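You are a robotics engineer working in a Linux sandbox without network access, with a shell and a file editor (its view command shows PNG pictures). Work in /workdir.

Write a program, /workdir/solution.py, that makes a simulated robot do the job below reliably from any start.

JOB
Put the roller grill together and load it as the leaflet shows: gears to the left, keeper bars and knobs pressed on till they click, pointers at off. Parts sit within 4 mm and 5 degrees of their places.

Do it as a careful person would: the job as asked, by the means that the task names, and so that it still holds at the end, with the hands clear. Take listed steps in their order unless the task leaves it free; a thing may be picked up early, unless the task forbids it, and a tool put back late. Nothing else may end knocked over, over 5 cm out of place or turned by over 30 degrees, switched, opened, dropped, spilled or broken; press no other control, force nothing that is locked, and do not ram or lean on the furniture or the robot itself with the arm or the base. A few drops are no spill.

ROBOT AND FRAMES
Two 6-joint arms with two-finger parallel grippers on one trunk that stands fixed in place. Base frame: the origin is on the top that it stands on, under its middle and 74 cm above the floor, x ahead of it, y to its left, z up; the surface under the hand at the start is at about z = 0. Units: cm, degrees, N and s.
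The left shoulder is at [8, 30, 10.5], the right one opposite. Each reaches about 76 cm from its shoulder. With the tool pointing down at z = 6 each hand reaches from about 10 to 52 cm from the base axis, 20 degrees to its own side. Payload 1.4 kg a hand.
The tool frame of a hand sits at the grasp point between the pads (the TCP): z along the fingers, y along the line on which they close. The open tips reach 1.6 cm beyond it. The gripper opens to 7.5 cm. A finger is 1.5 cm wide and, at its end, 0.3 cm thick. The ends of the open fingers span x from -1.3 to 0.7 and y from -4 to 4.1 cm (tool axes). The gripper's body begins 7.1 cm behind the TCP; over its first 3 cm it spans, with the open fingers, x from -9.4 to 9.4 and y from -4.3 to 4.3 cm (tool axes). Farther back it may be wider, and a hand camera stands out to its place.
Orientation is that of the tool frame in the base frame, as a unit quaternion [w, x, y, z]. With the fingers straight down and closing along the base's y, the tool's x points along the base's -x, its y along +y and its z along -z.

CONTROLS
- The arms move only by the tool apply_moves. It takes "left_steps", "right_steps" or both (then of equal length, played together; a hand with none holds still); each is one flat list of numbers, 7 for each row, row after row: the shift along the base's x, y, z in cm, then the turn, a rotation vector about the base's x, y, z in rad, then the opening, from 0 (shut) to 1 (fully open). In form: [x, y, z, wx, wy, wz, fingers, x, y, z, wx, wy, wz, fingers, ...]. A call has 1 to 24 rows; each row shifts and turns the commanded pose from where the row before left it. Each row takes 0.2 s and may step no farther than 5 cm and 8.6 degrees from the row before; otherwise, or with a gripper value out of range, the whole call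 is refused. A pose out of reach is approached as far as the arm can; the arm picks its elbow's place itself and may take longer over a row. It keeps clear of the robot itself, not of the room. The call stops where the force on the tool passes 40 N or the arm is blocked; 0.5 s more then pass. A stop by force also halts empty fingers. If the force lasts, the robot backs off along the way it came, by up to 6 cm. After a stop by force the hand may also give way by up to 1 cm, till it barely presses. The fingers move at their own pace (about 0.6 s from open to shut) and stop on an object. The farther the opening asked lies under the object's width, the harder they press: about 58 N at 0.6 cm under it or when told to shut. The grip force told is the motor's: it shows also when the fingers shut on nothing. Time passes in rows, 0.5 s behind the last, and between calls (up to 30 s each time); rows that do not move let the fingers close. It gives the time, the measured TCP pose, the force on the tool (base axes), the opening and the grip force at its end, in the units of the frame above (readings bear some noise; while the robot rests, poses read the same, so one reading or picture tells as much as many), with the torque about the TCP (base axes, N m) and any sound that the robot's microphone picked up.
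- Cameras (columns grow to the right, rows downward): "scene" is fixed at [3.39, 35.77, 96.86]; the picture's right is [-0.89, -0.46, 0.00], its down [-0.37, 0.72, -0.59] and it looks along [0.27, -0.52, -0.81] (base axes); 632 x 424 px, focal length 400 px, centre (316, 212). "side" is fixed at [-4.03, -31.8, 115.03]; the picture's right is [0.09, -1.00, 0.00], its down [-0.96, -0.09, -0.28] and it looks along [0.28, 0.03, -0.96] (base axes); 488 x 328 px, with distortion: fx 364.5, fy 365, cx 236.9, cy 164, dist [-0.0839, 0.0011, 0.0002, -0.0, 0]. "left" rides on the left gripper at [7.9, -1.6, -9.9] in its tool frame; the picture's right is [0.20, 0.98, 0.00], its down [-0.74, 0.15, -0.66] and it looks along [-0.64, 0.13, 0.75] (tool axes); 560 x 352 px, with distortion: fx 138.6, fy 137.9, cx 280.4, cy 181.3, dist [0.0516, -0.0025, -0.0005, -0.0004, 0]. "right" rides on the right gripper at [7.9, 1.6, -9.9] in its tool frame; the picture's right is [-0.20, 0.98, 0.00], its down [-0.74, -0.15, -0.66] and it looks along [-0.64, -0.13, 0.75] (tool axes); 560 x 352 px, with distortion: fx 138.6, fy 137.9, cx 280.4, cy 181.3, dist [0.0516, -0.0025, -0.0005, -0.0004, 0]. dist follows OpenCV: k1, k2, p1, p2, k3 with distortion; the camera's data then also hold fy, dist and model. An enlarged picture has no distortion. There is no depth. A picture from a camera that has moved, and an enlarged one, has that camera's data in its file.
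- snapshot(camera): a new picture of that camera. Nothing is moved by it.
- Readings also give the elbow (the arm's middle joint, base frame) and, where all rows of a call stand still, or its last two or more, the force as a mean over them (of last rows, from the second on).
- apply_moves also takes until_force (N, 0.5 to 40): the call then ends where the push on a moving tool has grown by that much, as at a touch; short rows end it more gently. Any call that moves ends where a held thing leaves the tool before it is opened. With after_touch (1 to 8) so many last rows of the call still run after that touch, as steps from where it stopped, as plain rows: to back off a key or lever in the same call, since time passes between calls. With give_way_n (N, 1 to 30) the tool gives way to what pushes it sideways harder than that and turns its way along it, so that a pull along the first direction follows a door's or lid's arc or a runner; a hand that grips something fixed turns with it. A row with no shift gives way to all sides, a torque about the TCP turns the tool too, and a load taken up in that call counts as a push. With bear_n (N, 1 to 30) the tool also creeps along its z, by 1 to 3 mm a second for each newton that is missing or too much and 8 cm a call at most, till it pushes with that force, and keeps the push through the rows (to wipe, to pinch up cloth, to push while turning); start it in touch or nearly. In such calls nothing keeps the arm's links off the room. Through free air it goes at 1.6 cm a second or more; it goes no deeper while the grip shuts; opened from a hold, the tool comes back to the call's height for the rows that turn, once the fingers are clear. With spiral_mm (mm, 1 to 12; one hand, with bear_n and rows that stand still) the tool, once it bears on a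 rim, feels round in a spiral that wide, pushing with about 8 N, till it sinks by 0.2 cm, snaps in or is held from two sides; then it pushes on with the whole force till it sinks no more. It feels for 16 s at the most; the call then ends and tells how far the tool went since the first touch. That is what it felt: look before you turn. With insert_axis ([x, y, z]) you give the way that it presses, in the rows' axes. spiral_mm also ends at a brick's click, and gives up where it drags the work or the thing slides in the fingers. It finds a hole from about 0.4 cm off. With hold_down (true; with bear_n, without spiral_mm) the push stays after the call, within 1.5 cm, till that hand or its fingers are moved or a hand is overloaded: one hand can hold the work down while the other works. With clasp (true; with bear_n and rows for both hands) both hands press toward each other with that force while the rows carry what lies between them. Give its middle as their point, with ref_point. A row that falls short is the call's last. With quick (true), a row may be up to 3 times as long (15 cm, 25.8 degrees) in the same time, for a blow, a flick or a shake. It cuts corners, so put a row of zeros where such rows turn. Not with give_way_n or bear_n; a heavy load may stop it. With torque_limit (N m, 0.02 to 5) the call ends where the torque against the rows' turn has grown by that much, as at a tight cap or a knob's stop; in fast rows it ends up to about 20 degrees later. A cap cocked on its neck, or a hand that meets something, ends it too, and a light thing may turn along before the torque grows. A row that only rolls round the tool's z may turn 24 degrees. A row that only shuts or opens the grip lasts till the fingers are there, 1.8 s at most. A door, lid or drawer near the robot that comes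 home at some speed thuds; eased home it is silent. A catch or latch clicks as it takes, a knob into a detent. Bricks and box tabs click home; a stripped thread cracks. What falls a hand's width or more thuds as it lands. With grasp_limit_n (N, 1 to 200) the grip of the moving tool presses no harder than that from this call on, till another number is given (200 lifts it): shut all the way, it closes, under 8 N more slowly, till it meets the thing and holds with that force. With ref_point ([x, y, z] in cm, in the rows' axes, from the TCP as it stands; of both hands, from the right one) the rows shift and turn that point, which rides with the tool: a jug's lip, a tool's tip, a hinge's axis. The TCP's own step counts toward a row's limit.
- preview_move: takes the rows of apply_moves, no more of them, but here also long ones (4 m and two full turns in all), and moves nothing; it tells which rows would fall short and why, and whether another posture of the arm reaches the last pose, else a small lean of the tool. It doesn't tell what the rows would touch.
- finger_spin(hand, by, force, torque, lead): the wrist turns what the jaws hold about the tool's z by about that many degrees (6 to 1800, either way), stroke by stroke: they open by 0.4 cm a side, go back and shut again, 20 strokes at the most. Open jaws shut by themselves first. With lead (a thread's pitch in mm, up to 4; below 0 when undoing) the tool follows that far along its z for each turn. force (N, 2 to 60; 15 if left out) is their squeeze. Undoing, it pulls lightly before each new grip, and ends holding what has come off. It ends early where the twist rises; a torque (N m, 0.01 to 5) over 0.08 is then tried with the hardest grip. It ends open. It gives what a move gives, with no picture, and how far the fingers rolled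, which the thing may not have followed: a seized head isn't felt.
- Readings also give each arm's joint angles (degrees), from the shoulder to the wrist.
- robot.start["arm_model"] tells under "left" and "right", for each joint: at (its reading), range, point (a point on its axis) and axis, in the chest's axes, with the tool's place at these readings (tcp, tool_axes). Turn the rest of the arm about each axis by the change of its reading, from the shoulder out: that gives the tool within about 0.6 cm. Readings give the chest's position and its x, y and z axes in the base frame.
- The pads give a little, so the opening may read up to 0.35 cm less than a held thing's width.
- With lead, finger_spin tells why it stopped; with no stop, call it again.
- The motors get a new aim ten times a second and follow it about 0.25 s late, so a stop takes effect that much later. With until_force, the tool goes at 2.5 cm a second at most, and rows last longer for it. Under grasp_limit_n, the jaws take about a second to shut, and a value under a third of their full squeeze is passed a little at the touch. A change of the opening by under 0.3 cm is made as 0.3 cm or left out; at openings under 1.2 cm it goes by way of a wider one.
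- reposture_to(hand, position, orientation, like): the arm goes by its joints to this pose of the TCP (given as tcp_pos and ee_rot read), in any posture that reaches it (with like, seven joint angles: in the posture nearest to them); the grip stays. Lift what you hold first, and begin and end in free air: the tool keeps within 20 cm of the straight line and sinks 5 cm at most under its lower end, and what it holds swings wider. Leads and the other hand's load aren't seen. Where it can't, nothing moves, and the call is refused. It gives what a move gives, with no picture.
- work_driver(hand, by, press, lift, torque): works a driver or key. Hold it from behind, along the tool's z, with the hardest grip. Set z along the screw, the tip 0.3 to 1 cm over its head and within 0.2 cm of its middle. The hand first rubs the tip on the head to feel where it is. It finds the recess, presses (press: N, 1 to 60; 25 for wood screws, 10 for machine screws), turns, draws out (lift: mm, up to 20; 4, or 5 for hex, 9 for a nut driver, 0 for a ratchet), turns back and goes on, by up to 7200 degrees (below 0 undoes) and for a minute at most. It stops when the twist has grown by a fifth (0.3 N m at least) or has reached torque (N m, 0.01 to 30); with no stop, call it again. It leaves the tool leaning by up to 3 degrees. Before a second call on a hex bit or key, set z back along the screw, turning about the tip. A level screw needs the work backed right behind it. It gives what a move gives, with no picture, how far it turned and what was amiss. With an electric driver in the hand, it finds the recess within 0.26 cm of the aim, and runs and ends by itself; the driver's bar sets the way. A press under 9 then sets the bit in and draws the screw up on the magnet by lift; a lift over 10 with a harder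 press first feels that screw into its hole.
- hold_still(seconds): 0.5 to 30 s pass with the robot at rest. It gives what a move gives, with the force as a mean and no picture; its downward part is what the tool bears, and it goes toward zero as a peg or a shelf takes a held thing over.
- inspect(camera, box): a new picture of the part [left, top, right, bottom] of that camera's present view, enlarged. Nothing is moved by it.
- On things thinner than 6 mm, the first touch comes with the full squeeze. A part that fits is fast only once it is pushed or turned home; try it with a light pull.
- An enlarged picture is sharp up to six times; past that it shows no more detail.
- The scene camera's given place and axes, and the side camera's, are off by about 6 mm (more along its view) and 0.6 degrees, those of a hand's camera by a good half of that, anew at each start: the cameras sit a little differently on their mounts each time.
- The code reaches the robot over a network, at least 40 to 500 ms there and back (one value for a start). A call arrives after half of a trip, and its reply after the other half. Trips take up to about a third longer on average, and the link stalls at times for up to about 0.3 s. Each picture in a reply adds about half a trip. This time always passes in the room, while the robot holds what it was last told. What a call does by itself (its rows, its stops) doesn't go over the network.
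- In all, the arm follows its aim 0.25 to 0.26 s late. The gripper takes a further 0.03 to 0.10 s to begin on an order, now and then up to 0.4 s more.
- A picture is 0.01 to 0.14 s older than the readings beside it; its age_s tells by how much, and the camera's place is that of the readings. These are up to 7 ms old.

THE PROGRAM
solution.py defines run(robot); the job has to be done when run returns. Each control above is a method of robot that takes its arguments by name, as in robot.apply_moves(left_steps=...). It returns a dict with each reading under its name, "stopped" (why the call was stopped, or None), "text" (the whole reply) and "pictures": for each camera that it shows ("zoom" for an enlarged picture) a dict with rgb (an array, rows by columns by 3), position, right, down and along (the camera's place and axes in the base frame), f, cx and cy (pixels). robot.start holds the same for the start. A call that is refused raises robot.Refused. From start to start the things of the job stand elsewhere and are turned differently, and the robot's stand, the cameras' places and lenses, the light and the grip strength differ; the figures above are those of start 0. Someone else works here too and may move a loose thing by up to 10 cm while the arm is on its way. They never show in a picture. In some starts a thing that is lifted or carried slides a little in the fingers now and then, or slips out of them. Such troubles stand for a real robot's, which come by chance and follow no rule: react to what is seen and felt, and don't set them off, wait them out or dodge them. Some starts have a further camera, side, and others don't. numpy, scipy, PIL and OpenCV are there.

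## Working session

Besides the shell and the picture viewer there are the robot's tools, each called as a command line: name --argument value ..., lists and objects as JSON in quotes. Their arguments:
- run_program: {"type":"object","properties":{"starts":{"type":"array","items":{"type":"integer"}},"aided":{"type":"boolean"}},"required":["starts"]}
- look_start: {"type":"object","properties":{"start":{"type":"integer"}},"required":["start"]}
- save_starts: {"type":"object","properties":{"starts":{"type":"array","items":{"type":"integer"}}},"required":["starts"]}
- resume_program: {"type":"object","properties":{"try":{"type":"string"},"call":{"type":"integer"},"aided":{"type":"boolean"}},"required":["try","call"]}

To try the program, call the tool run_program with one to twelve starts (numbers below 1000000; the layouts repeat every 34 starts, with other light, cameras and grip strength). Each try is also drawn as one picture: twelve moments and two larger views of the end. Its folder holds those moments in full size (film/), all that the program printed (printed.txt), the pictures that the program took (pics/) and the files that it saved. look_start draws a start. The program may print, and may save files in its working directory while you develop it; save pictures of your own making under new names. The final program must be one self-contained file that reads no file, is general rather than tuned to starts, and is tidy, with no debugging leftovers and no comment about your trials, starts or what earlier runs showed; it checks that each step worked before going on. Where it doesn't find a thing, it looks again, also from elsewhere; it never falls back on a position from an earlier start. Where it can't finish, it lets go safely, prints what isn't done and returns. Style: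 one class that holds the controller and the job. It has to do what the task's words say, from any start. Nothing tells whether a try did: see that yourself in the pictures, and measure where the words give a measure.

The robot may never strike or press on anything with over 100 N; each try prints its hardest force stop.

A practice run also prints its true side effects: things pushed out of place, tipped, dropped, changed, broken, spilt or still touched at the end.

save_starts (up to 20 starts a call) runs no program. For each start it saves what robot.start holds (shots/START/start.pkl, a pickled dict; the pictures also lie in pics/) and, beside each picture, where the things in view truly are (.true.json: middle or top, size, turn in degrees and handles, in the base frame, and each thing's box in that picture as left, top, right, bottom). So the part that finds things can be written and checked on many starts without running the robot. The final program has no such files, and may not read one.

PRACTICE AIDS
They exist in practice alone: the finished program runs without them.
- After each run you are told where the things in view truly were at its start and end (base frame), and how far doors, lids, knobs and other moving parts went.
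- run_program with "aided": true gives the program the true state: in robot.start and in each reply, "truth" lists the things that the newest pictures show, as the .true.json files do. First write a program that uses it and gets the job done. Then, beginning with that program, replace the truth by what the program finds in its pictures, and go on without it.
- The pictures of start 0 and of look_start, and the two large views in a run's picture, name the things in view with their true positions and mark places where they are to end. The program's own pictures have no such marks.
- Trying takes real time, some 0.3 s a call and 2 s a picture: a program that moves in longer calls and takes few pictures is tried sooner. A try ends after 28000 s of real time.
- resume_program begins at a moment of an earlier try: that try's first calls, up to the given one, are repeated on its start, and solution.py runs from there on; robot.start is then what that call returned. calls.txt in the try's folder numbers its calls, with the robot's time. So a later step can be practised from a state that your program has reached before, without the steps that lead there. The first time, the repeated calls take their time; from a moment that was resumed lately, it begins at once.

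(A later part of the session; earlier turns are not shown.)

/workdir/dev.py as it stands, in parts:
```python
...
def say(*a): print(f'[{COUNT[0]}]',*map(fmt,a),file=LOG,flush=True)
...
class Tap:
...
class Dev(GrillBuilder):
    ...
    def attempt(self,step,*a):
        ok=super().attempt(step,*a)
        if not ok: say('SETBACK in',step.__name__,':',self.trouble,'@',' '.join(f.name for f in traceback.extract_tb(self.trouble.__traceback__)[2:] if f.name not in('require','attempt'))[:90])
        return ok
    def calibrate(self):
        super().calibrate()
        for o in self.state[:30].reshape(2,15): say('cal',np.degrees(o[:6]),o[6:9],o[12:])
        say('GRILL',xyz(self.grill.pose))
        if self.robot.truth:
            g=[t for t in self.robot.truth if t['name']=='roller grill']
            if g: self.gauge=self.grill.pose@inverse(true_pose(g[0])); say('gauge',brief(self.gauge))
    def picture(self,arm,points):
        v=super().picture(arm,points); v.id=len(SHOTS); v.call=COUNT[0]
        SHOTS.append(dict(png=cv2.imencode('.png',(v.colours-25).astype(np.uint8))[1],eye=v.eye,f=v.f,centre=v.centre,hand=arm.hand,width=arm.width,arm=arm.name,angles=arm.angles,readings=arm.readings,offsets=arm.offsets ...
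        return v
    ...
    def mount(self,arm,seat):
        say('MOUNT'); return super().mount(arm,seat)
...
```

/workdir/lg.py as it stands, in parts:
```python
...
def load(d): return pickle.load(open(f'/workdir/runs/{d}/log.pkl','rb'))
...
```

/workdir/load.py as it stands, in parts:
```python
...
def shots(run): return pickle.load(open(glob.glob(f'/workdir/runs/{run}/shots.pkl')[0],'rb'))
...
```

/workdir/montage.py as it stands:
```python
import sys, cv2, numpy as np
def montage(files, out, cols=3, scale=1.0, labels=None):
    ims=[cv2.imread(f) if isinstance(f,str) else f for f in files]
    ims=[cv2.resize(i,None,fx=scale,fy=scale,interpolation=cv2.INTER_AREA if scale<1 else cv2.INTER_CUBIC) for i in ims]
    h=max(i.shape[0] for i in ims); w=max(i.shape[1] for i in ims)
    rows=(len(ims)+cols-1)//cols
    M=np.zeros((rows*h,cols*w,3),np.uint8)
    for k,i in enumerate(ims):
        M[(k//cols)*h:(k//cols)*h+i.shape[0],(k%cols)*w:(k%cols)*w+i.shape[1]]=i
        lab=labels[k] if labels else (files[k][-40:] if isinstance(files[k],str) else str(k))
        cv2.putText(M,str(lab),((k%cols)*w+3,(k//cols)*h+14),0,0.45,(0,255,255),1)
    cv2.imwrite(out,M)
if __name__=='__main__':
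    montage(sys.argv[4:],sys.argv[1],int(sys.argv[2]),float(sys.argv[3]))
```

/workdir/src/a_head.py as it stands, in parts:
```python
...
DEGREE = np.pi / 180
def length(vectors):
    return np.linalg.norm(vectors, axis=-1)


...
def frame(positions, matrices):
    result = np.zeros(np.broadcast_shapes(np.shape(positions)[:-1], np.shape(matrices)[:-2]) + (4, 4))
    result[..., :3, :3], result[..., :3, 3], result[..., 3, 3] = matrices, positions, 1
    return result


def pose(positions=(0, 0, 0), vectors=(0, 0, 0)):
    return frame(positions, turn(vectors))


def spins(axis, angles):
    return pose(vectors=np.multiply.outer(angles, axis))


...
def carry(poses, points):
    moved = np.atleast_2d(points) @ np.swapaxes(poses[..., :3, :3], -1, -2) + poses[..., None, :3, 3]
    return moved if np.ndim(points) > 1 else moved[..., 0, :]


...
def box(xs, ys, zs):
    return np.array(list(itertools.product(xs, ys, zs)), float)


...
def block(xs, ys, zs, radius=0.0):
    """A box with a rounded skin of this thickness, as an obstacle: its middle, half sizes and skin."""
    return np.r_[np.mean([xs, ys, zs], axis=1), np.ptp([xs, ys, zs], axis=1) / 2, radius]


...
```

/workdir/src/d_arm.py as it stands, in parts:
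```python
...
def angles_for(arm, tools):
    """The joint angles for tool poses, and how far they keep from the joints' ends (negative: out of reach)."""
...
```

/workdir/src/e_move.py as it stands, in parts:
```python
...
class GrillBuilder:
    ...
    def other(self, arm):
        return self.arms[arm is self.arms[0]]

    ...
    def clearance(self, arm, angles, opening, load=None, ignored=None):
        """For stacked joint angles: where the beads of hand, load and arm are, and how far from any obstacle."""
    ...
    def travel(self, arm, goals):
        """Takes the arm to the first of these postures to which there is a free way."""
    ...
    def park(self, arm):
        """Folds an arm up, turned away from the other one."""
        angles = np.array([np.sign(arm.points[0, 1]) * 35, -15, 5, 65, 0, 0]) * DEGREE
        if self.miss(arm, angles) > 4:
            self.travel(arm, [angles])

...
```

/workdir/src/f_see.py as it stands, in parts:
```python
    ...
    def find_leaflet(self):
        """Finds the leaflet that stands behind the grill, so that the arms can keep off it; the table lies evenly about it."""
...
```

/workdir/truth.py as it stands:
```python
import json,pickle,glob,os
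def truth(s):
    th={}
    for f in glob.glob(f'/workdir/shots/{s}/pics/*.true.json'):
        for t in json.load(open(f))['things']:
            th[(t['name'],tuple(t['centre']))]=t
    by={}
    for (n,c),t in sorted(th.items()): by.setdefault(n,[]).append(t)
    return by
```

```bash
cd /workdir && cat src/f_see.py
```

```text
    # ------------------------------------------------------------ looking

    def look_from_above(self, arm, target, reach):
        """Takes the hand camera to a steep view of a point, unlike its earlier ones."""
        self.park(self.other(arm))
        count = 4000
        slants = self.random.normal(0, 0.45, (count, 3)) * (1, 1, 0)
        ranges = reach * self.random.uniform(0.8, 1.2, count)
        asides = self.random.normal(0, (0.22, 0.1, 0), (count, 3))
        sights = pose(target, slants) @ spins(Z, self.random.uniform(-np.pi, np.pi, count)) @ pose(ranges[:, None] * Z, np.pi * X)
        angles, spare = angles_for(arm, sights @ pose(vectors=asides + 0.17 * Y) @ pose(-arm.mount[:3, 3]))
        costs = 4 * length(slants) ** 2 + 3 * np.abs(np.log(ranges / reach)) + length(asides * (2, 5, 0)) ** 2 + 0.3 * length(angles - arm.angles)
        costs += sum(3 * np.exp(-length((angles - past) * (2, 2, 2, 1.5, 1.5, 1)) ** 2) for past in arm.views[-8:])
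        goals = angles[[index for index in np.argsort(costs) if spare[index] > 4 * DEGREE][:200]]
        self.travel(arm, goals[self.clearance(arm, goals, arm.opening, arm.load)[1].min(1) > 4][:3])
        arm.views.append(arm.angles)

    def look_near(self, target, reach):
        """Takes the camera of the nearer free arm to a view of a point, and gives that arm."""
        for arm in sorted(self.arms, key=lambda arm: length(arm.points[0] - target)):
            if not arm.load and self.attempt(self.look_from_above, arm, target, reach):
                return arm
        raise self.trouble

    def picture(self, arm, points):
        """A view from the hand camera that is enlarged to show these points."""
        eye, lens = arm.hand @ arm.mount, self.robot.start["pictures"][arm.name]
        local = carry(inverse(eye), points)
        flat = np.clip(local[:, :2] / np.maximum(local[:, 2:], 0.1), -2, 2)
        pixels = (lens["cx"], lens["cy"]) + lens["f"] * flat * (1 + lens["dist"][0] * length(flat)[:, None] ** 2)
        size = np.array(lens["rgb"].shape[1::-1])
        low, high = np.clip([pixels.min(0) - 6, pixels.max(0) + 6], 0, size)
        half = np.maximum((high - low) / 2, size / 10)
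        middle = np.clip((low + high) / 2, half, size - half)
        reply = self.robot.inspect(camera=arm.name, box=np.r_[middle - half, middle + half].round().astype(int).tolist())
        view = make_view(reply["pictures"]["zoom"], eye)
        view.screens = [(make_shape(gripper_solids(arm.width), 20), arm.hand, 0.25)]
        return view

    def best_fit(self, view, shape, guess, doubt, screens, tries, enough=0.75):
        """The best of several fits, which begin at the guess and at likely poses around it."""
        best = fit(view, shape, guess, doubt, screens)
        for count in range(1, tries):
            if best.score > enough or best.score < 0.6 * count / tries:
                break
            start = guess @ untwist(self.random.multivariate_normal(np.zeros(6), doubt))
            best = max(best, fit(view, shape, guess, doubt, screens, start), key=lambda item: item.score)
        return best

    def screens(self, *ignored):
        """All known things but these, as what may hide something else."""
        return [(thing.kind.shape, thing.pose, 0.15) for thing in self.things if not any(thing is other for other in ignored)]

    def grill_shape(self):
        return covered(GRILL.shape, [(thing.kind.shape, thing.seat) for thing in self.seated(*PARTS)])

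    def move_grill(self, place):
        self.grill.pose = place
        for thing in self.seated(*PARTS):
            thing.pose = place @ thing.seat

    # ------------------------------------------------------------ calibrating the arms on the grill

    def calibrate(self):
        """Learns how each arm differs from its model, from views of its fingers and of the grill.

        For each arm the state holds the joints' offsets, the camera's offset on its mount and the foot's shift;
        then come the grill's x, y and heading.
        """
        errors = np.r_[np.array([1, 0.7, 0.7, 3, 2, 2]) * DEGREE, 0.3, 0.3, 0.4, [0.4 * DEGREE] * 3, 1, 1, 0.2]
        self.state, self.state_doubt = np.zeros(33), np.diag(np.r_[errors, errors, 0, 0, 0]) ** 2
        for arm in self.arms:
            self.park(arm)
        for arm in self.arms:
            good = 0
            for count in range(16):
                if good < 6 and self.attempt(self.look_from_above, arm, self.grill.pose[:3, 3] + 6 * Z, 35 if self.things else 40):
                    if count < 2:
                        self.learn_from_fingers(arm)
                    good += self.learn_from_grill(arm, self.picture(arm, self.grill_bounds(6 if good else 28)))
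            require(good >= 3, f"the {arm.name} camera can't make out the grill")

    def grill_bounds(self, margin):
        return carry(self.grill.pose, GRILL.shape.corners + np.sign(GRILL.shape.corners) * (margin, margin, 0))

    def own_state(self, arm, states):
        return states[..., 15:30] if arm is self.arms[1] else states[..., :15]

    def learn_from_fingers(self, arm):
        view = self.picture(arm, carry(arm.hand, FINGERS.shape.corners))
        view.screens = [(make_shape([(box((-9, 0.8), (-8, 8), (-9, -4.6)), DARK)], 20), arm.hand, 0)]
        self.learn(view, FINGERS.shape, lambda states: inverse(arm.given_mount @ untwist(self.own_state(arm, states)[..., 6:12])),
                   (self.state, self.state_doubt), spread(0.02, 0.001), 0.5)

    def learn_from_grill(self, arm, view):
        """Fits the grill where it was, or else where its red box shows; false if neither works."""
        def grill_poses(states):
            return pose(states[..., 30:] * (1, 1, 0), states[..., 30:] * (0, 0, 1))

        def predict(states):
            own = self.own_state(arm, states)
            hands = pose(own[..., 12:] - arm.shift) @ tool_at(arm, arm.readings + own[..., :6])
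            return inverse(hands @ arm.given_mount @ untwist(own[..., 6:12])) @ grill_poses(states)

        beliefs = [(self.state, self.state_doubt)] if self.things else []
        beliefs += [(np.r_[self.state[:30], place[:2, 3], heading(place)], block_diag(self.state_doubt[:30, :30], np.diag([2, 2, 0.08]) ** 2))
                    for place in spot_grill(view)]
        for belief in beliefs:
            if self.learn(view, self.grill_shape(), predict, belief, spread_from(inverse(predict(belief[0])), ARM_DOUBT), 0.68):
                self.things = self.things or [self.grill]
                self.move_grill(grill_poses(self.state))
                return True
        return False

    def learn(self, view, shape, predict, belief, noise, enough):
        """A Kalman update from a fit of a shape, whose pose before the camera follows from the state by predict."""
        def slopes(state):
            return twist(inverse(predict(state)) @ predict(state + 1e-5 * np.eye(len(state)))).T / 1e-5

        prior, doubt = belief
        expected = slopes(prior) @ doubt @ slopes(prior).T + noise
        found = self.best_fit(view, shape, view.eye @ predict(prior), 3 * expected, (), 40, enough + 0.05)
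        seen, state = inverse(view.eye) @ found.pose, prior
        surprise = twist(inverse(predict(prior)) @ seen)
        if found.score < enough or found.share < 0.4 or surprise @ np.linalg.solve(expected + found.doubt, surprise) > 60:
            return False
        for _ in range(3):
            slope = slopes(state)
            gain = doubt @ slope.T @ np.linalg.inv(slope @ doubt @ slope.T + found.doubt + noise)
            state = prior + gain @ (twist(inverse(predict(state)) @ seen) + slope @ (state - prior))
        self.state, self.state_doubt = state, doubt - gain @ slope @ doubt
        for arm in self.arms:
            own = self.own_state(arm, state)
            arm.offsets, arm.mount, arm.shift = own[:6], arm.given_mount @ untwist(own[6:12]), own[12:]
        self.note(self.reply)
        return True

    # ------------------------------------------------------------ finding things

    def find_grill(self):
        """Looks where the grill stands now, and gives the view that shows it."""
        self.state_doubt[30:, 30:] += np.diag([0.3, 0.3, 0.015]) ** 2
        for count in range(6):
            arm = self.look_near(self.grill.pose[:3, 3] + 6 * Z, 32 + 2 * count)
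            view = self.picture(arm, self.grill_bounds(8 + 4 * count))
            if self.learn_from_grill(arm, view):
                return view
        raise Setback("the grill can't be made out")

    def find_leaflet(self):
        """Finds the leaflet that stands behind the grill, so that the arms can keep off it; the table lies evenly about it."""
        guess = pose((52, self.grill.pose[1, 3] + 4, 0), -np.pi / 2 * Z)
        for _ in range(6):
            view = self.picture(self.look_near(carry(guess, 8 * Z), 45), carry(guess, LEAFLET.shape.corners * (1.7, 1.3, 1.2)))
            found = self.best_fit(view, LEAFLET.shape, guess, np.diag([6, 4, 0.2, 0.006, 0.006, 0.05]) ** 2, self.screens(), 80, 0.84)
            if found.score > 0.76 and found.share > 0.5:
                self.things.append(make_thing(LEAFLET, found.pose))
                self.table = block((-6, 74), found.pose[1, 3] + (-60, 60), (-50, 50))
                self.unseen = [block((0, 75), (-200, 200), (0, 4))]
                return
        raise Setback("the leaflet can't be made out, so the arms can't keep off it")

    def missing(self, kind):
        return len(kind.seats) - len(self.loose(kind)) - len(self.seated(kind))

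    def search(self, kinds, first=(), least=0):
        """Surveys these spots and then the whole table, till it has taken so many views and all things of these kinds are known."""
        spots = box((26, 54), self.table[1] + np.array([-38, 0, 38]), [0])[[0, 3, 4, 1, 2, 5]]
        spots = [*first, *spots, *(np.tile(spots, (2, 1)) + self.random.uniform(-10, 10, (12, 3)) * (1, 1, 0))]
        for count, spot in enumerate(spots):
            if count >= least and not any(map(self.missing, kinds)):
                break
            self.attempt(self.survey, spot, 30 if count < len(first) else 40)

    def survey(self, spot, reach):
        """Looks at the table around a spot and brings the list of loose things up to date."""
        view = self.picture(self.look_near(spot, reach), spot + box((-20, 20), (-20, 20), [0]))
        view.screens += self.screens(*self.loose(*PARTS, *STANDS))
        for kinds, least in ((PARTS, 0.75), (STANDS, 0.45)):
            finds = []
            for kind in (kind for kind in kinds if len(self.seated(kind)) < len(kind.seats)):
                for thing in self.loose(kind):
                    found = self.fit_on_table(view, kind, thing.pose, 0.5)
                    if found.share > least and found.score < 0.6:
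                        self.forget(thing)
                for height in {kind.height, kind.height + kind.raised}:
                    fits = [self.fit_on_table(view, kind, guess, 0.35) for guess in propose(view, kind, spot + height * Z, 22)[:10]]
                    finds += [make_thing(kind, levelled(kind, found.pose), found.score) for found in fits
                              if found.score > kind.sure and found.share > least and distance(found.pose[:3, 3], [self.table]) < 0]
            self.sort_in(kinds, finds)
            view.screens += [(thing.kind.shape, thing.pose, 0.2) for thing in self.loose(*kinds)]

    def fit_on_table(self, view, kind, guess, shift, screens=(), rise=0.25):
        doubt = spread(shift, kind.lean, rise, shift / length(kind.shape.corners).max())
        return self.best_fit(view, kind.shape, guess, doubt + spread_from(inverse(guess) @ view.eye, VIEW_DOUBT), screens, 8)

    def sort_in(self, kinds, finds):
        """Of the known loose things and new finds, keeps the best seen that go together."""
        finds = sorted(finds + self.loose(*kinds), key=lambda thing: -thing.score)
        for thing in finds:
            self.forget(thing)
        for thing in finds:
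            if self.missing(thing.kind) and not any(overlap(thing, other) for other in self.loose(*kinds)):
                self.things.append(thing)

    # ------------------------------------------------------------ looking closely

    def sight_loose(self, arm, thing, first):
        """Measures a thing that lies under the hand; at the first look also which way round it lies, and its neighbours."""
        kind = thing.kind
        view = self.picture(arm, carry(thing.pose, kind.shape.corners + (4 if first else 2) * np.sign(kind.shape.corners) * (1, 1, 0)))
        neighbours = [other for other in self.loose(*PARTS) if other is not thing
                      and distance(carry(inverse(other.pose), arm.hand[:3, 3] * (1, 1, 0)), other.kind.blocks) < 8]
        for item in [*neighbours, thing] if first else [thing]:
            guesses = item.pose @ (item.kind.turns if first and item is thing else np.eye(4)[None])
            shift, rise = (0.5, 0.15 + item.kind.raised / 2) if first else (0.15, 0.1)
            found = max((self.fit_on_table(view, item.kind, guess, shift, self.screens(item), rise) for guess in guesses),
                        key=lambda found: found.score)
            seen = found.score > item.kind.sure - 0.08 and found.share > 0.3
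            if seen:
                item.pose = levelled(item.kind, found.pose)
        if not seen:
            self.forget(thing)
        require(seen, f"the {kind.name} isn't where it was seen")

    def sight_load(self, arm, view):
        """Measures how the held thing lies in the fingers, between which it can slide and swivel."""
        thing = arm.load
        guess = untwist(twist(thing.grip @ inverse(thing.ideal)) * (1, 0, 1, 0, 1, 0)) @ thing.ideal
        for scale in (1, 3):
            doubt = GRIP_DOUBT * np.square((scale, 1, scale, 1, scale, 1))
            found = self.best_fit(view, thing.kind.shape, arm.hand @ guess, spread_from(inverse(guess), doubt), self.screens(thing), 8)
            if found.score > 0.58 and found.share > 0.2:
                thing.pose, thing.grip = found.pose, inverse(arm.hand) @ found.pose
                return
        raise Setback(f"the {thing.kind.name} doesn't lie in the fingers as it should")

    def sight_grill(self, view, shift):
        """Measures where the grill stands for this posture of the arm."""
        guess = pose(self.grill.pose[:3, 3] * (1, 1, 0), heading(self.grill.pose) * Z)
        doubt = spread(shift, 0, 0, shift / 20) + spread_from(inverse(guess) @ view.eye, VIEW_DOUBT)
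        found = self.best_fit(view, self.grill_shape(), guess, doubt, self.screens(self.grill, *self.seated(*PARTS)), 8)
        require(found.score > 0.66, "the grill isn't where it was seen")
        self.move_grill(found.pose)

    def sight_seat(self, arm, seat, shift):
        """Measures the held thing and the grill in one picture, and gives the thing's offset from its seat."""
        thing, bounds = arm.load, carry(self.grill.pose, seat[:3, 3] + box((-9, 9), (-9, 9), [0]))
        view = self.picture(arm, np.vstack([carry(thing.pose, thing.kind.shape.corners), bounds, *[self.grill_bounds(0)] * (shift > 0.3)]))
        self.sight_load(arm, view)
        self.sight_grill(view, shift)
        return offset(thing.kind, thing.pose, self.grill.pose @ seat)

    def check_seat(self, view, thing):
        """Checks that a thing which was let go sits in its seat."""
        kind, goal = thing.kind, self.grill.pose @ thing.seat
        found = self.best_fit(view, kind.shape, goal, spread(0.25, 0.02, 0.2, 0.3 / length(kind.shape.corners).max()), self.screens(thing), 8)
        error = offset(kind, found.pose, goal)
        require(found.score > 0.58, f"the {kind.name} doesn't show in its place")
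        thing.pose = found.pose
        require(length(error[:3]) < kind.slack and length(error[3:]) < 4 * DEGREE, f"the {kind.name} doesn't sit in its place")
```

```bash
cd /workdir && cat src/h_job.py dev.py x0.py mk.sh lg.sh ll.sh ed.py
```

```text
    # ------------------------------------------------------------ taking and placing

    def approach(self, kind, seat):
        """Chooses a thing for the seat and a way to bring it there, and looks at it from close above."""
        things = [thing for thing in self.loose(kind) if self.in_grill(thing)] or self.loose(kind)
        for _ in range(3):
            plan = self.plan(things, seat)
            things, before = [plan.thing], plan.thing.pose
            self.focus = before[:3, 3] * (1, 1, 0)
            plan.arm.opening = kind.width + 2.5
            self.hover(plan.arm, backed_off(before @ plan.grasp, plan.rise))
            self.sight_loose(plan.arm, plan.thing, True)
            if length(offset(kind, plan.thing.pose, before) * (1, 1, 1, 0, 6, 6)) < 0.5:
                break
        return plan

    def pick(self, plan):
        arm, thing, kind = plan.arm, plan.thing, plan.thing.kind
        self.tried.append(thing.pose @ plan.grasp)
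        arm.opening = kind.width + kind.gap
        self.steer(arm, np.eye(4), backed_off(thing.pose @ plan.grasp, LIFT), 0.4, 2)
        self.sight_loose(arm, thing, False)
        for rise, tolerance, tries in ((LIFT / 2, 0.2, 3), (0, 0.15, 3)):
            self.steer(arm, np.eye(4), backed_off(thing.pose @ plan.grasp, rise), tolerance, tries)
        self.set_fingers(arm, 0, kind.squeeze)
        require(kind is PAN or abs(arm.width - kind.width) < 0.5, f"the fingers missed the {kind.name}")
        thing.grip, thing.ideal, thing.width = inverse(arm.hand) @ thing.pose, inverse(plan.grasp), arm.width
        arm.load = thing
        self.lift(arm, plan.rise)
        self.sight_load(arm, self.picture(arm, carry(thing.pose, kind.shape.corners + 1.5 * np.sign(kind.shape.corners))))

    def let_go(self, arm, gap, rise):
        thing, arm.load = arm.load, None
        self.set_fingers(arm, thing.kind.width + gap)
        self.lift(arm, rise)

    def lay_down(self, arm, spot):
        thing, kind = arm.load, arm.load.kind
        tool = self.stations(arm, thing, spot, inverse(thing.grip)[None], LIFT, kind.gap)[1][0]
        place = tool @ thing.grip
        self.hover(arm, pose(LIFT * Z) @ tool)
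        self.attempt(self.sight_load, arm, self.picture(arm, carry(thing.pose, kind.shape.corners + 1.5 * np.sign(kind.shape.corners))))
        self.steer(arm, thing.grip, pose(1.2 * Z) @ place, 0.3, 2)
        self.attempt(self.slide, arm, pose((kind.drop / 2 - 0.1) * Z) @ place @ inverse(thing.grip), 0.4)
        require(arm.load, self.trouble)
        self.let_go(arm, kind.gap, LIFT + 1)
        thing.pose = levelled(kind, thing.pose)

    def lay_aside(self, arm):
        """Lays the held thing on a free spot of the table."""
        thing, grasps = arm.load, inverse(arm.load.grip)[None]
        spots = self.free_spots(thing, [([[0 if other is arm else np.inf] for other in self.arms], grasps)])
        costs = [self.stations(arm, thing, spot, grasps, LIFT, thing.kind.gap)[0][0] + cost for spot, cost in spots]
        require(min(costs, default=np.inf) < HOPELESS, f"there is no room to lay the {thing.kind.name} down")
        self.lay_down(arm, spots[np.argmin(costs)][0])

    def guide(self, arm, seat, stop, tolerance, tries):
        """Brings the held thing to an offset from its seat, in short steps; it must not hang up on the way."""
        thing, kind = arm.load, arm.load.kind
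        here, stop = offset(kind, thing.pose, self.grill.pose @ seat)[:3], np.add(stop, kind.drop * Z)
        if here[2] < kind.stops[0][2] + kind.drop + 1.5:
            for point in np.linspace(here, stop, int(length(stop - here) / 0.8) + 2)[1:-1]:
                self.steer(arm, thing.grip, self.grill.pose @ pose(point) @ seat, 0.13, 2)
                require(thing.pose[2, 3] < (self.grill.pose @ pose(point) @ seat)[2, 3] + 0.6, f"the {kind.name} hangs up")
        self.steer(arm, thing.grip, self.grill.pose @ pose(stop) @ seat, tolerance, tries)

    def line_up(self, arm, seat, stop):
        """Steers and looks by turns till the held thing stands at an offset from its seat."""
        kind = arm.load.kind
        lever = max(length(kind.shape.corners).max(), 2.5)
        for tolerance in (0.11, 0.12, 0.14, 0.17, 0.2, 0.25):
            self.guide(arm, seat, stop, 0.09, 4)
            error = self.sight_seat(arm, seat, 0.15) - np.r_[np.add(stop, kind.drop * Z), 0, 0, 0]
            if length(error * (1, 1, 0.3, 0, 0, 0.7 * lever)) < tolerance:
                return
        raise Setback(f"the {kind.name} can't be lined up")

    def press(self, arm, seat):
        """Pushes the held thing down, harder and harder, till it clicks."""
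        thing = arm.load
        for force in (8, 13, 18, 23, 27):
            if self.clicked or not self.bear(arm, thing.pose[:3, 3], force):
                break
        self.bear(arm, thing.pose[:3, 3], 0)
        require(self.clicked, f"the {thing.kind.name} didn't click")

    def trim(self, arm, seat):
        """Turns a knob that is on its shaft till it points the right way."""
        for _ in range(4):
            error = self.sight_seat(arm, seat, 0.15)[5]
            if abs(error) < 1.5 * DEGREE:
                break
            self.steer(arm, arm.load.grip, arm.load.pose @ spins(Z, -error), 0.12, 2)

    def mount(self, arm, seat):
        """Carries the held thing to its seat, puts it in and lets it go."""
        thing, kind = arm.load, arm.load.kind
        costs, tools = self.seat_stations(arm, thing, seat, inverse(thing.grip)[None])
        require(costs[0] < HOPELESS, f"the hand can't get the {kind.name} to its place")
        renaming = inverse(tools[0] @ thing.grip) @ self.grill.pose @ pose(kind.drop * Z) @ seat
        thing.grip, thing.ideal = thing.grip @ renaming, thing.ideal @ renaming
        self.hover(arm, pose((kind.stops[0][2] + 0.7) * Z) @ tools[0])
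        self.sight_seat(arm, seat, 0.5)
        self.guide(arm, seat, np.add(kind.stops[0], 0.9 * Z), 0.25, 4)
        self.sight_seat(arm, seat, 0.15)
        self.clicked = False
        for stop in kind.stops:
            self.line_up(arm, seat, stop)
        lags = arm.lags.copy()
        self.attempt(self.guide, arm, seat, (0, 0, 0), 0.15, 2)
        require(arm.load, self.trouble)
        if kind.clicks:
            self.press(arm, seat)
        else:
            error = self.sight_seat(arm, seat, 0.15)
            require(length(error[:2]) < kind.slack + 0.1 and error[2] < kind.drop + 0.5, f"the {kind.name} doesn't go into its place")
        arm.lags = lags
        if kind is KNOB:
            self.attempt(self.trim, arm, seat)
        thing.seat = seat
        self.move_grill(self.grill.pose)
        self.let_go(arm, kind.play, max(5, WALL_TOP + 3 - arm.hand[2, 3]))

    def confirm(self, arm, thing):
        """Looks, if need be from several sides, whether a thing sits in its seat; if not, it counts as loose again."""
        def check():
            view = self.picture(arm, carry(self.grill.pose @ thing.seat, thing.kind.shape.corners + 6 * np.sign(thing.kind.shape.corners)))
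            self.sight_grill(view, 0.3)
            self.check_seat(view, thing)

        for count in range(3):
            if count:
                self.look_from_above(arm, carry(self.grill.pose, thing.seat[:3, 3]), 22)
            if self.attempt(check):
                return
        thing.seat, thing.pose = None, levelled(thing.kind, thing.pose)
        raise self.trouble

    def withdraw(self, arm):
        """After a setback: gets a hand that is low down clear of what it was working on."""
        arm.lags = np.array([-FRICTION, FRICTION])
        if not arm.load and arm.opening == 0:
            self.set_fingers(arm, arm.width + 1)
        over_grill = distance(carry(inverse(self.grill.pose), arm.hand[:3, 3]), [around(GRILL.blocks)]) < 4
        rise = (WALL_TOP + 7 if over_grill else 8) - arm.hand[2, 3]
        if rise > 1:
            self.lift(arm, rise)

    # ------------------------------------------------------------ the job

    def bring(self, kind, seat):
        """One try at getting a thing of this kind into the seat."""
        for _ in range(4):
            plan = self.approach(kind, seat)
            self.pick(plan)
            if plan.spot is None:
                break
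            self.lay_down(plan.arm, plan.spot)
        arm = plan.arm
        for _ in range(3):
            require(arm.load, self.trouble)
            if self.attempt(self.mount, arm, seat) or plan.thing.seat is not None:
                return self.confirm(arm, plan.thing)
            self.focus = plan.thing.pose[:3, 3] * (1, 1, 0)
            self.withdraw(arm)
            self.find_grill()
        raise self.trouble

    def recover(self, kind, failures):
        """Frees the hands and looks again at the grill and at the loose things, the more widely the more has failed."""
        for arm in self.arms:
            self.attempt(self.withdraw, arm)
            if arm.load:
                self.lay_aside(arm)
        self.find_grill()
        self.search([kind], [self.focus] * 2, 1 if failures < 2 else 8)

    def install(self, kind, seat):
        self.tried = []
        for failures in range(7):
            if self.attempt(self.bring, kind, seat):
                return
            trouble = self.trouble
            self.attempt(self.recover, kind, failures)
            require(not any(arm.load for arm in self.arms), self.trouble)
        raise trouble

    def assemble(self):
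        self.calibrate()
        self.find_leaflet()
        self.search(PARTS, least=6)
        self.unseen, self.focus = [], self.grill.pose[:3, 3]
        for kind in PARTS:
            for seat in kind.seats:
                self.install(kind, seat)

    def work(self):
        try:
            self.assemble()
        except (Setback, self.robot.Refused) as trouble:
            left = [f"{len(kind.seats) - len(self.seated(kind))} x {kind.name}" for kind in PARTS if len(self.seated(kind)) < len(kind.seats)]
            print(f"Stopped: {trouble}. Not in place: {', '.join(left)}.")
        for arm in self.arms:
            if arm.load:
                self.attempt(self.lay_aside, arm)
            self.attempt(self.park, arm)



# ================= development only
import pickle, time, traceback
np.set_printoptions(precision=2,suppress=True,linewidth=190)
LOG=open('log.txt','w'); T0=time.process_time(); SHOTS=[]; COUNT=[0]
NAMES={'roller grill':GRILL,'drip pan':PAN,'steel roller':ROLLER,'keeper bar':KEEPER,'dial knob':KNOB,'bratwurst':BRATWURST}
ALL=(*NAMES.values(),LEAFLET,FINGERS,REST,BOARD)
def fmt(a):
    if isinstance(a,np.ndarray): return '['+' '.join(f'{x:.2f}'.rstrip('0').rstrip('.') for x in a.ravel())+']'
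    return f'{a:.2f}' if isinstance(a,float) else str(a)
def say(*a): print(f'[{COUNT[0]}]',*map(fmt,a),file=LOG,flush=True)
def brief(T): t=twist(T); return np.r_[t[:3],np.degrees(t[3:]).round(1)]
def deg(t): return np.r_[t[:3],np.degrees(t[3:]).round(1)]
def xyz(T): return np.r_[T[:3,3].round(1),round(np.degrees(heading(T)))]
def name_of(shape): return next((q.name for q in ALL if q.shape.points is shape.points),None)
def true_pose(t):
    c=np.array(t['centre'],float)
    if t['name']=='roller grill': c[2]=0
    return pose(c,Z*np.radians(t['yaw']))
class Tap:
    def __init__(s,r): s.r=r; s.start=r.start; s.Refused=r.Refused; s.truth=r.start.get('truth')
    def __getattr__(s,n):
        f=getattr(s.r,n)
        def g(**k):
            COUNT[0]+=1; r=f(**k)
            if r.get('truth'): s.truth=r['truth']
            if r.get('stopped'): say('STOP',r['stopped'][:130])
            for l in r['text'].split('\n'):
                if any(w in l for w in('out of reach','heard')): say('TEXT',l[:130])
            return r
        return g
class Dev(GrillBuilder):
    gauge=np.eye(4); quiet=False
    def attempt(self,step,*a):
        ok=super().attempt(step,*a)
        if not ok: say('SETBACK in',step.__name__,':',self.trouble,'@',' '.join(f.name for f in traceback.extract_tb(self.trouble.__traceback__)[2:] if f.name not in('require','attempt'))[:90])
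        return ok
    def calibrate(self):
        super().calibrate()
        for o in self.state[:30].reshape(2,15): say('cal',np.degrees(o[:6]),o[6:9],o[12:])
        say('GRILL',xyz(self.grill.pose))
        if self.robot.truth:
            g=[t for t in self.robot.truth if t['name']=='roller grill']
            if g: self.gauge=self.grill.pose@inverse(true_pose(g[0])); say('gauge',brief(self.gauge))
    def picture(self,arm,points):
        v=super().picture(arm,points); v.id=len(SHOTS); v.call=COUNT[0]
        SHOTS.append(dict(png=cv2.imencode('.png',(v.colours-25).astype(np.uint8))[1],eye=v.eye,f=v.f,centre=v.centre,hand=arm.hand,width=arm.width,arm=arm.name,angles=arm.angles,readings=arm.readings,offsets=arm.offsets,mount=arm.mount,gauge=self.gauge,truth=self.robot.truth,fits=[],tag='',call=COUNT[0],things=[(t.kind.name,t.pose,t.seat) for t in self.things]))
        return v
    def best_fit(self,view,shape,guess,doubt,screens,*a,**k):
        r=super().best_fit(view,shape,guess,doubt,screens,*a,**k); name=name_of(shape)
        if not self.quiet or r.score>0.66:
            SHOTS[view.id]['fits'].append(dict(name=name,guess=guess,doubt=doubt,pose=r.pose,score=r.score,share=r.share,screens=[(name_of(s),p,g) for s,p,g in screens]))
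        if not self.quiet: say(f' v{view.id} {name[:6]} {r.score:.2f}/{r.share:.2f}',brief(inverse(guess)@r.pose))
        return r
    def survey(self,spot,reach):
        self.quiet=True
        try: super().survey(spot,reach); SHOTS[-1].update(tag='survey',spot=spot); say(f'survey v{len(SHOTS)-1}',spot.round(),'missing',[self.missing(k) for k in PARTS+STANDS])
        finally: self.quiet=False
    def search(self,*a,**k):
        super().search(*a,**k); say('FOUND',*[f'{t.kind.name[:4]}{fmt(xyz(t.pose))}{t.score:.2f}' for t in self.loose(*PARTS,*STANDS)])
    def sight_loose(self,arm,thing,first):
        self.quiet=first; before=thing.pose
        try: super().sight_loose(arm,thing,first)
        finally:
            self.quiet=False
            if first: say(f' v{len(SHOTS)-1} first',[round(float(f['score']),2) for f in SHOTS[-1]['fits']][-9:],brief(inverse(before)@thing.pose))
    def find_grill(self):
        before=self.grill.pose; v=super().find_grill(); say('GRILL moved',brief(inverse(before)@self.grill.pose)); return v
    def plan(self,things,seat):
        p=super().plan(things,seat); say('PLAN',p.thing.kind.name,p.arm.name,float(p.totals.min()),xyz(p.thing.pose),*(() if p.spot is None else ('relay',xyz(p.spot)))); return p
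    def steer(self,arm,grip,goal,tol,tries):
        n=COUNT[0]; super().steer(arm,grip,goal,tol,tries); say(f'  steer {COUNT[0]-n}/{tol}',brief(inverse(goal)@arm.hand@grip),'z',arm.hand[2,3],'F',np.round(self.reply[arm.name+'_contact_force']))
    def bear(self,arm,point,force):
        ok=super().bear(arm,point,force); say('  bear',force,ok,'z',arm.hand[2,3],'F',np.round(self.reply[arm.name+'_contact_force'])); return ok
    def set_fingers(self,arm,o,force=200):
        super().set_fingers(arm,o,force); say('  fingers',float(o),'->',arm.width,self.reply[arm.name+'_grip_force'])
    def sight_seat(self,arm,seat,shift):
        e=super().sight_seat(arm,seat,shift); say(' seat',deg(e)); return e
    def check_seat(self,view,thing):
        try: super().check_seat(view,thing)
        finally: say('CHECK',thing.kind.name,deg(offset(thing.kind,thing.pose,self.grill.pose@thing.seat)))
    def mount(self,arm,seat):
        say('MOUNT'); return super().mount(arm,seat)
def run(robot):
    c=Dev(Tap(robot))
    try: c.work()
    except Exception: say(traceback.format_exc()); print('CRASH')
    finally:
        pickle.dump(SHOTS,open('shots.pkl','wb')); say('END',c.reply['time'],'cpu',time.process_time()-T0)

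#!/bin/bash
cat /workdir/src/[a-y]_*.py /workdir/dev.py /workdir/$1 > /workdir/solution.py; python -m py_compile /workdir/solution.py
#!/bin/bash
# lg.sh RUN : overview of events
grep -h "SETBACK\|STOP\|TEXT\|GRILL\|CHECK\|PLAN\|END\|Error" /workdir/runs/$1/log.txt | cut -c1-${2:-150}
#!/bin/bash
# ll.sh RUN from to [grep] : log lines by call number
awk -v a=$2 -v b=$3 '{n=substr($1,2,length($1)-2)+0} n>=a&&n<=b' /workdir/runs/$1/log.txt | grep -e "${4:-.}" | cut -c1-140
def sub(f,a,b):
    f='/workdir/'+f; s=open(f).read(); assert s.count(a)==1,(f,s.count(a),a); open(f,'w').write(s.replace(a,b))
def cut(f,a,b,new):
    """replace from marker a up to (not including) marker b"""
    f='/workdir/'+f; s=open(f).read(); i=s.index(a); j=s.index(b,i+1) if b else len(s); open(f,'w').write(s[:i]+new+s[j:])
```

```bash
cd /workdir && cat x8.py load.py sv.py && python - <<'E'
import pickle
S=pickle.load(open('runs/026_start1/shots.pkl','rb'))
for i,s in enumerate(S):
    if s['tag']=='leaf': print(i,s['tag'],s.get('xz'),s['f'])
E
```

```text
def run(robot):
    c=Dev(Tap(robot))
    try:
        c.calibrate(); c.find_leaflet(); L=c.things[1].pose@spins(X,-30*DEGREE); c.unseen=[]
        for x,z in ((-15,7),(-5,7),(5,7),(15,7),(-15,18),(-5,18),(5,18),(15,18)):
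            t=carry(L,np.array([x,0,z])); arm=c.arms[int(t[1]<0)]; c.park(c.other(arm))
            n=6000; r=c.random; sl=r.normal(0,0.3,(n,3))*(1,1,0); rg=r.uniform(14,26,n)
            S=pose(t)@pose(vectors=(0,0,0))@frame((0,0,0),L[:3,:3])@spins(X,np.pi/2)@pose(vectors=sl)@spins(Z,r.uniform(-np.pi,np.pi,n))@pose(rg[:,None]*Z,np.pi*X)
            a,sp=angles_for(arm,S@pose(vectors=0.25*Y)@pose(-arm.mount[:3,3])); co=4*length(sl)**2+rg/8
            g=a[[i for i in np.argsort(co) if sp[i]>0.1][:300]]; c.travel(arm,g[c.clearance(arm,g,arm.opening)[1].min(1)>2.5][:3])
            c.picture(arm,carry(L,box((x-6,x+6),[0],(z-6.5,z+6.5)))); SHOTS[-1].update(tag='leaf',L=L,xz=(x,z))
    except Exception: say(traceback.format_exc())
    finally: pickle.dump(SHOTS,open('shots.pkl','wb'))
import os; os.environ["OMP_NUM_THREADS"]=os.environ["OPENBLAS_NUM_THREADS"]="1"
import pickle,glob,time,sys
for _f in ('a_head','b_shapes','c_vision','d_arm'): exec(open(f'/workdir/src/{_f}.py').read())
from montage import montage
np.set_printoptions(precision=2,suppress=True,linewidth=190)
KINDS={k.name:k.shape for k in (GRILL,LEAFLET,PAN,ROLLER,KEEPER,KNOB,BRATWURST)}; KINDS.update({k.name:k.shape for k in (FINGERS,REST,BOARD)})
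def shots(run): return pickle.load(open(glob.glob(f'/workdir/runs/{run}/shots.pkl')[0],'rb'))
def view_of(s):
    v=Record(eye=s['eye'],f=s['f'],centre=s['centre'],colours=cv2.imdecode(s['png'],1).astype(np.float32)+25)
    v.screens=[(make_shape(gripper_solids(s['width']),20),s['hand'],0.25)]; return v
def brief(T): t=twist(T); return np.r_[t[:3],np.degrees(t[3:])]
def overlay(view,shape,place,screens=(),im=None,col=(0,255,0),z=1):
    if im is None: im=cv2.resize(np.ascontiguousarray((view.colours-25).astype(np.uint8)[:,:,::-1]),None,fx=z,fy=z,interpolation=cv2.INTER_CUBIC)
    l=seen_outline(view,shape,place,screens,700)
    for u in ((project(view,carry(inverse(view.eye)@place,l.points))+0.5)*z).astype(int): im[u[1],u[0]:u[0]+1+(z>1)]=col
    return im
def true_pose(t):
    c=np.array(t['centre'],float)
    if t['name']=='roller grill': c[2]=0
    return pose(c,Z*np.radians(t['yaw']))
# sv.py run cols zoom ids...  -> m.png with last fit of each name drawn
exec(open('/workdir/load.py').read())
S=shots(sys.argv[1]); z=float(sys.argv[3]); ims=[]; labs=[]
for i in map(int,sys.argv[4:]):
    s=S[i]; v=view_of(s); im=cv2.resize(np.ascontiguousarray((v.colours-25).astype(np.uint8)[:,:,::-1]),None,fx=z,fy=z,interpolation=cv2.INTER_CUBIC if z>=1 else cv2.INTER_AREA); lab=f'v{i}'
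    for f in {f['name']:f for f in s['fits']}.values() if s['tag']!='survey' else s['fits']:
        if f['name']=='fingers': v.screens=[]
        overlay(v,KINDS[f['name']],f['pose'],[(KINDS[n],p,g) for n,p,g in f['screens'] if n],im,(0,255,0) if f['name']=='grill' else (255,255,0),z); lab+=f" {f['name'][:4]} {f['score']:.2f}"
    ims.append(im); labs.append(lab)
montage(ims,'/workdir/m.png',int(sys.argv[2]),1,labs)
17 leaf (-15, 7) 298.5
```

```bash
cd /workdir && tail -20 runs/026_start1/log.txt | cut -c1-200; ls runs | tail -20; ls runs/003_start9/pics | head -50; cat runs/026_start1/calls.txt | tail -5 | cut -c1-200
```

```text
[26]  v11 grill 0.79/0.82 [0.34 0.08 0.06 -0.2 0.1 -0.5]
[30]  v12 grill 0.78/1.00 [-0 0.31 0.2 0.1 -0.2 0.1]
[32]  v13 grill 0.80/0.78 [0.04 0.25 0.19 -0.1 -0 -0.1]
[34]  v14 grill 0.80/0.79 [0.07 0.03 0.06 -0.1 0 -0.2]
[36]  v15 grill 0.81/0.86 [-0.07 -0.34 -0.01 -0.5 0 0]
[36] cal [-0.82 0.42 -0.46 -1.09 1.66 -2.08] [0.21 0.03 -0.25] [-0.12 -0.15 0.21]
[36] cal [-0.17 0.24 0.31 2.7 -0.96 -0.92] [0.07 0.2 -0.15] [1.1 -0.11 -0.01]
[36] GRILL [34.9 0.6 -0 -97]
[42]  v16 leafle 0.86/0.68 [1.08 1.05 0.35 -0.1 0.3 -0.6]
[45] Traceback (most recent call last):
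  File "solution.py", line 1528, in run
    g=a[[i for i in np.argsort(co) if sp[i]>0.1][:300]]; c.travel(arm,g[c.clearance(arm,g,arm.opening)[1].min(1)>2.5][:3])
                                                         ~~~~~~~~^^^^^^^^^^^^^^^^^^^^^^^^^^^^^^^^^^^^^^^^^^^^^^^^^^^^^^^^^
  File "solution.py", line 850, in travel
    require(curve is not None, f"there is no free way for the {arm.name} arm")
    ~~~~~~~^^^^^^^^^^^^^^^^^^^^^^^^^^^^^^^^^^^^^^^^^^^^^^^^^^^^^^^^^^^^^^^^^^^
  File "solution.py", line 672, in require
    raise Setback(trouble)
RuntimeError: there is no free way for the left arm

021_start1
021_start13
022_start102
022_start104
022_start106
022_start109
022_start110
022_start112
022_start114
022_start116
022_start119
022_start123
022_start128
022_start131
023_start1
023_start3
023_start9
024_start3
025_start3
026_start1
000_left.json
000_left.png
000_right.json
000_right.png
000_scene.json
000_scene.png
000_side.json
000_side.png
001_zoom.json
001_zoom.png
002_zoom.json
002_zoom.png
003_zoom.json
003_zoom.png
004_zoom.json
004_zoom.png
005_zoom.json
005_zoom.png
006_zoom.json
006_zoom.png
007_zoom.json
007_zoom.png
008_zoom.json
008_zoom.png
41 96.3 s apply_moves
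42 96.5 s inspect
43 100.4 s apply_moves
44 104.1 s apply_moves
45 104.3 s inspect
```

```bash
cd /workdir && python - <<'E'
exec(open('load.py').read())
S=shots('026_start1')
ims=[cv2.imdecode(S[i]['png'],1)[:,:,::-1] for i in (16,17)]
ims+=[cv2.imread(f'runs/003_start9/pics/00{i}_zoom.png') for i in range(1,9)]
print([i.shape for i in ims])
montage([np.ascontiguousarray(i) for i in ims],'m.png',4,0.7,[str(i) for i in range(len(ims))])
E
```

```text
[(350, 560, 3), (350, 560, 3), (424, 632, 3), (424, 632, 3), (424, 632, 3), (424, 632, 3), (424, 632, 3), (424, 632, 3), (424, 632, 3), (424, 632, 3)]
```

View /workdir/m.png

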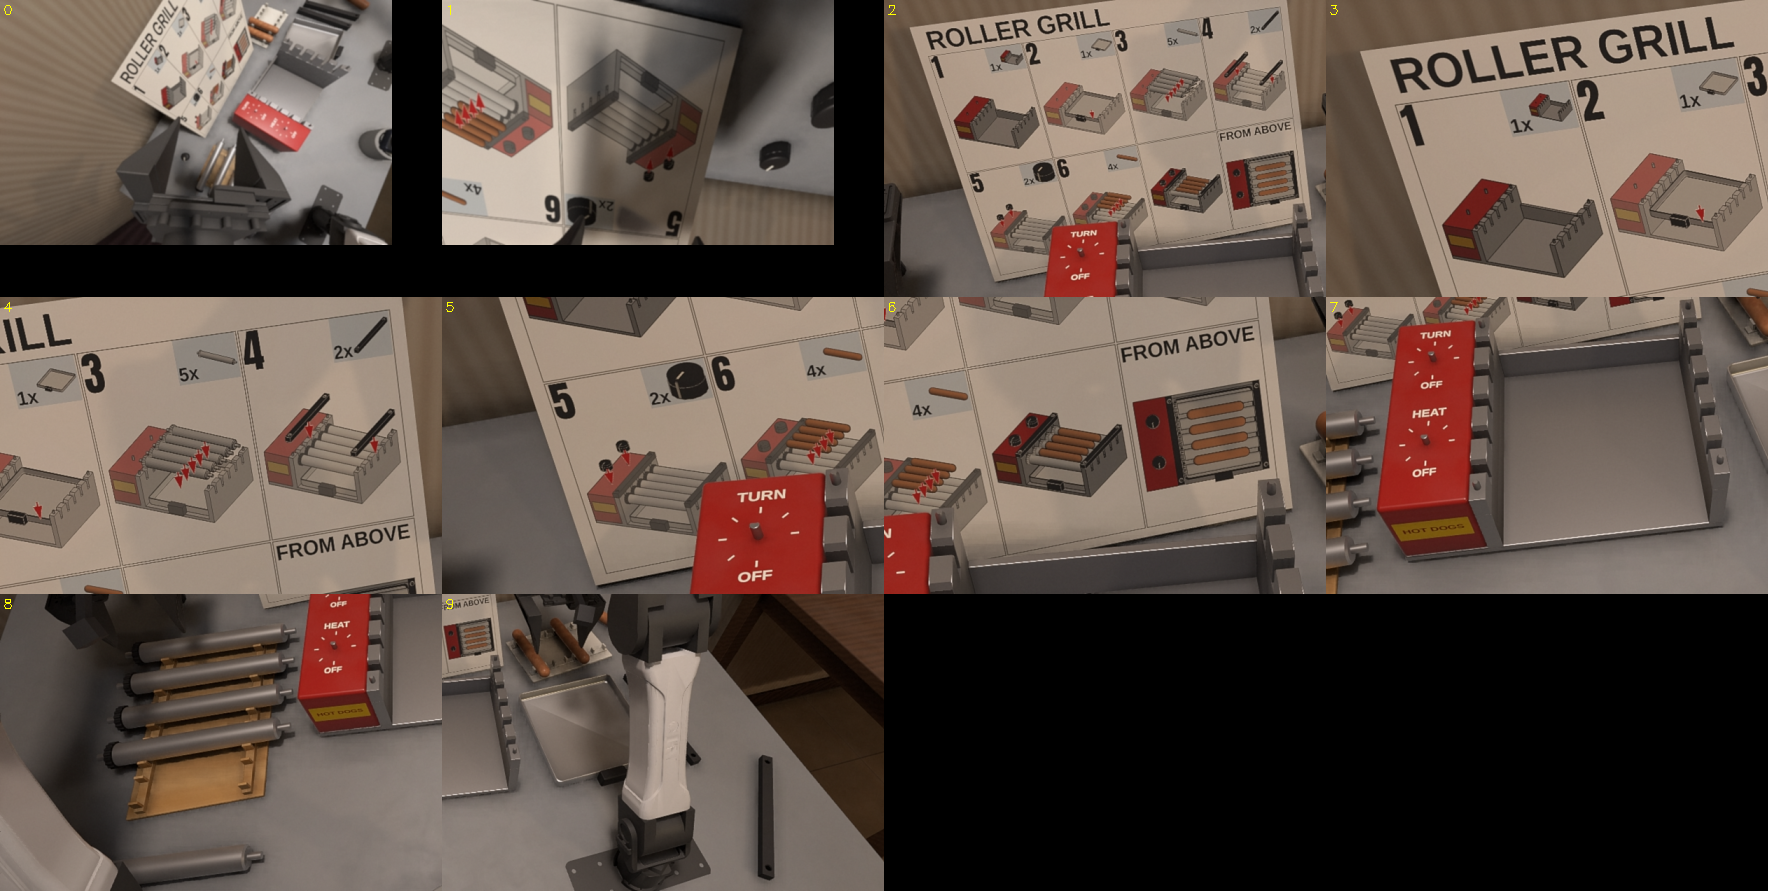

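```bash
cd /workdir && cat > x8.py <<'E'
def run(robot):
    c=Dev(Tap(robot))
    def shot(L,x,z,lo):
        t=carry(L,np.array([x,0,z])); arm=c.arms[int(t[1]<0)]; c.park(c.other(arm))
        n=8000; r=c.random; sl=r.normal(0,0.35,(n,3))*(1,1,0); rg=r.uniform(lo,30,n)
        S=pose(t)@frame((0,0,0),L[:3,:3])@spins(X,np.pi/2)@pose(vectors=sl)@spins(Z,r.uniform(-np.pi,np.pi,n))@pose(rg[:,None]*Z,np.pi*X)
        a,sp=angles_for(arm,S@pose(vectors=0.25*Y)@pose(-arm.mount[:3,3])); co=4*length(sl)**2+rg/8
        g=a[[i for i in np.argsort(co) if sp[i]>0.1][:900]]; c.travel(arm,g[c.clearance(arm,g,arm.opening)[1].min(1)>2.5][:3])
        c.picture(arm,carry(L,box((x-4.5,x+4.5),[0],(z-4,z+4)))); SHOTS[-1].update(tag='leaf',L=L,xz=(x,z))
    try:
        c.calibrate(); c.find_leaflet(); L=c.things[1].pose@spins(X,-30*DEGREE); c.unseen=[block((0, 75), (-200, 200), (0, 4))]
        for x,z,lo in ((15.3,6.5,13),(15.3,6.5,17),(5,6.5,14),(-5,18,14)):
            c.attempt(shot,L,x,z,lo)
    except Exception: say(traceback.format_exc())
    finally: pickle.dump(SHOTS,open('shots.pkl','wb'))
E
./mk.sh x8.py; python - <<'E'
from truth import truth
import numpy as np
for s in range(34):
    t=truth(s); g=[a for a in t if a['name']=='roller grill'][0]
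    print(s,np.round(g['centre'][:2]),end='; ')
E
```

```text
Traceback (most recent call last):
  File "<stdin>", line 4, in <module>
TypeError: string indices must be integers, not 'str'
```

```bash
cd /workdir && cat truth.py; cat mock.py
```

```text
import json,pickle,glob,os
def truth(s):
    th={}
    for f in glob.glob(f'/workdir/shots/{s}/pics/*.true.json'):
        for t in json.load(open(f))['things']:
            th[(t['name'],tuple(t['centre']))]=t
    by={}
    for (n,c),t in sorted(th.items()): by.setdefault(n,[]).append(t)
    return by
import os; os.environ["OMP_NUM_THREADS"]=os.environ["OPENBLAS_NUM_THREADS"]="1"
import pickle,glob,time,sys
exec(''.join(open(_f).read() for _f in sorted(glob.glob('/workdir/src/[a-y]_*.py'))))
from truth import truth
np.set_printoptions(precision=1,suppress=True,linewidth=190)
NAMES={'roller grill':GRILL,'drip pan':PAN,'steel roller':ROLLER,'keeper bar':KEEPER,'dial knob':KNOB,'bratwurst':BRATWURST,'roller rest':REST,'sausage board':BOARD}
LEAF=pickle.load(open('/workdir/leaf.pkl','rb'))
def true_pose(t):
    c=np.array(t['centre'],float)
    if t['name']=='roller grill': c[2]=0
    if t['name'] in('roller rest','sausage board'): c[2]=0.33
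    return pose(c,Z*np.radians(t['yaw']))
class Mock(GrillBuilder):
    def __init__(s,n):
        super().__init__(Record(start=pickle.load(open(f'/workdir/shots/{n}/start.pkl','rb'))))
        tr=truth(n); s.unseen=[]
        s.things=[make_thing(NAMES[k],true_pose(t)) for k,v in tr.items() for t in v if k in NAMES]
        s.grill=[t for t in s.things if t.kind is GRILL][0]
        for stand,part,h in((BOARD,BRATWURST,2),(REST,ROLLER,2.5)):
            up=[t.pose for t in s.loose(part) if t.pose[2,3]>h]
            if not s.loose(stand) and up: s.things.append(make_thing(stand,pose(np.mean([p[:3,3] for p in up],0)*(1,1,0)+0.33*Z,heading(up[0])*Z)))
        x,y,a=LEAF[n]; s.things.append(make_thing(LEAFLET,pose((x,y,0),Z*np.radians(a)))); s.table=block((-6,74),(y-60,y+60),(-50,50))
        for arm in s.arms: s.jump(arm,np.array([np.sign(arm.points[0, 1]) * 35, -15, 5, 65, 0, 0]) * DEGREE)
    def jump(s,arm,q): arm.angles=q; arm.hand=tool_at(arm,q)
if __name__=='__main__':
  for n in map(int,sys.argv[1:]) if sys.argv[1:] else range(34):
    c=Mock(n); out=[]; t0=time.time()
    for kind in PARTS:
        o=kind.name[:2]+':'
        for seat in kind.seats:
            for hop in range(4):
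                loose=c.loose(kind)
                if not loose: o+=' ?'; break
                try: p=c.plan(loose,seat)
                except Setback: o+=' FAIL'+str([t.pose[:2,3].round() for t in loose][0]); break
                o+=f' {p.arm.name[0].upper()}{p.totals.min():.0f}'
                if p.spot is not None: p.thing.pose=p.spot; o+='>'; continue
                p.thing.pose=c.grill.pose@seat; p.thing.seat=seat; break
        out.append(o.replace('> ','>'))
    print(n,' | '.join(out),f'{time.time()-t0:.0f}s',flush=True)
```

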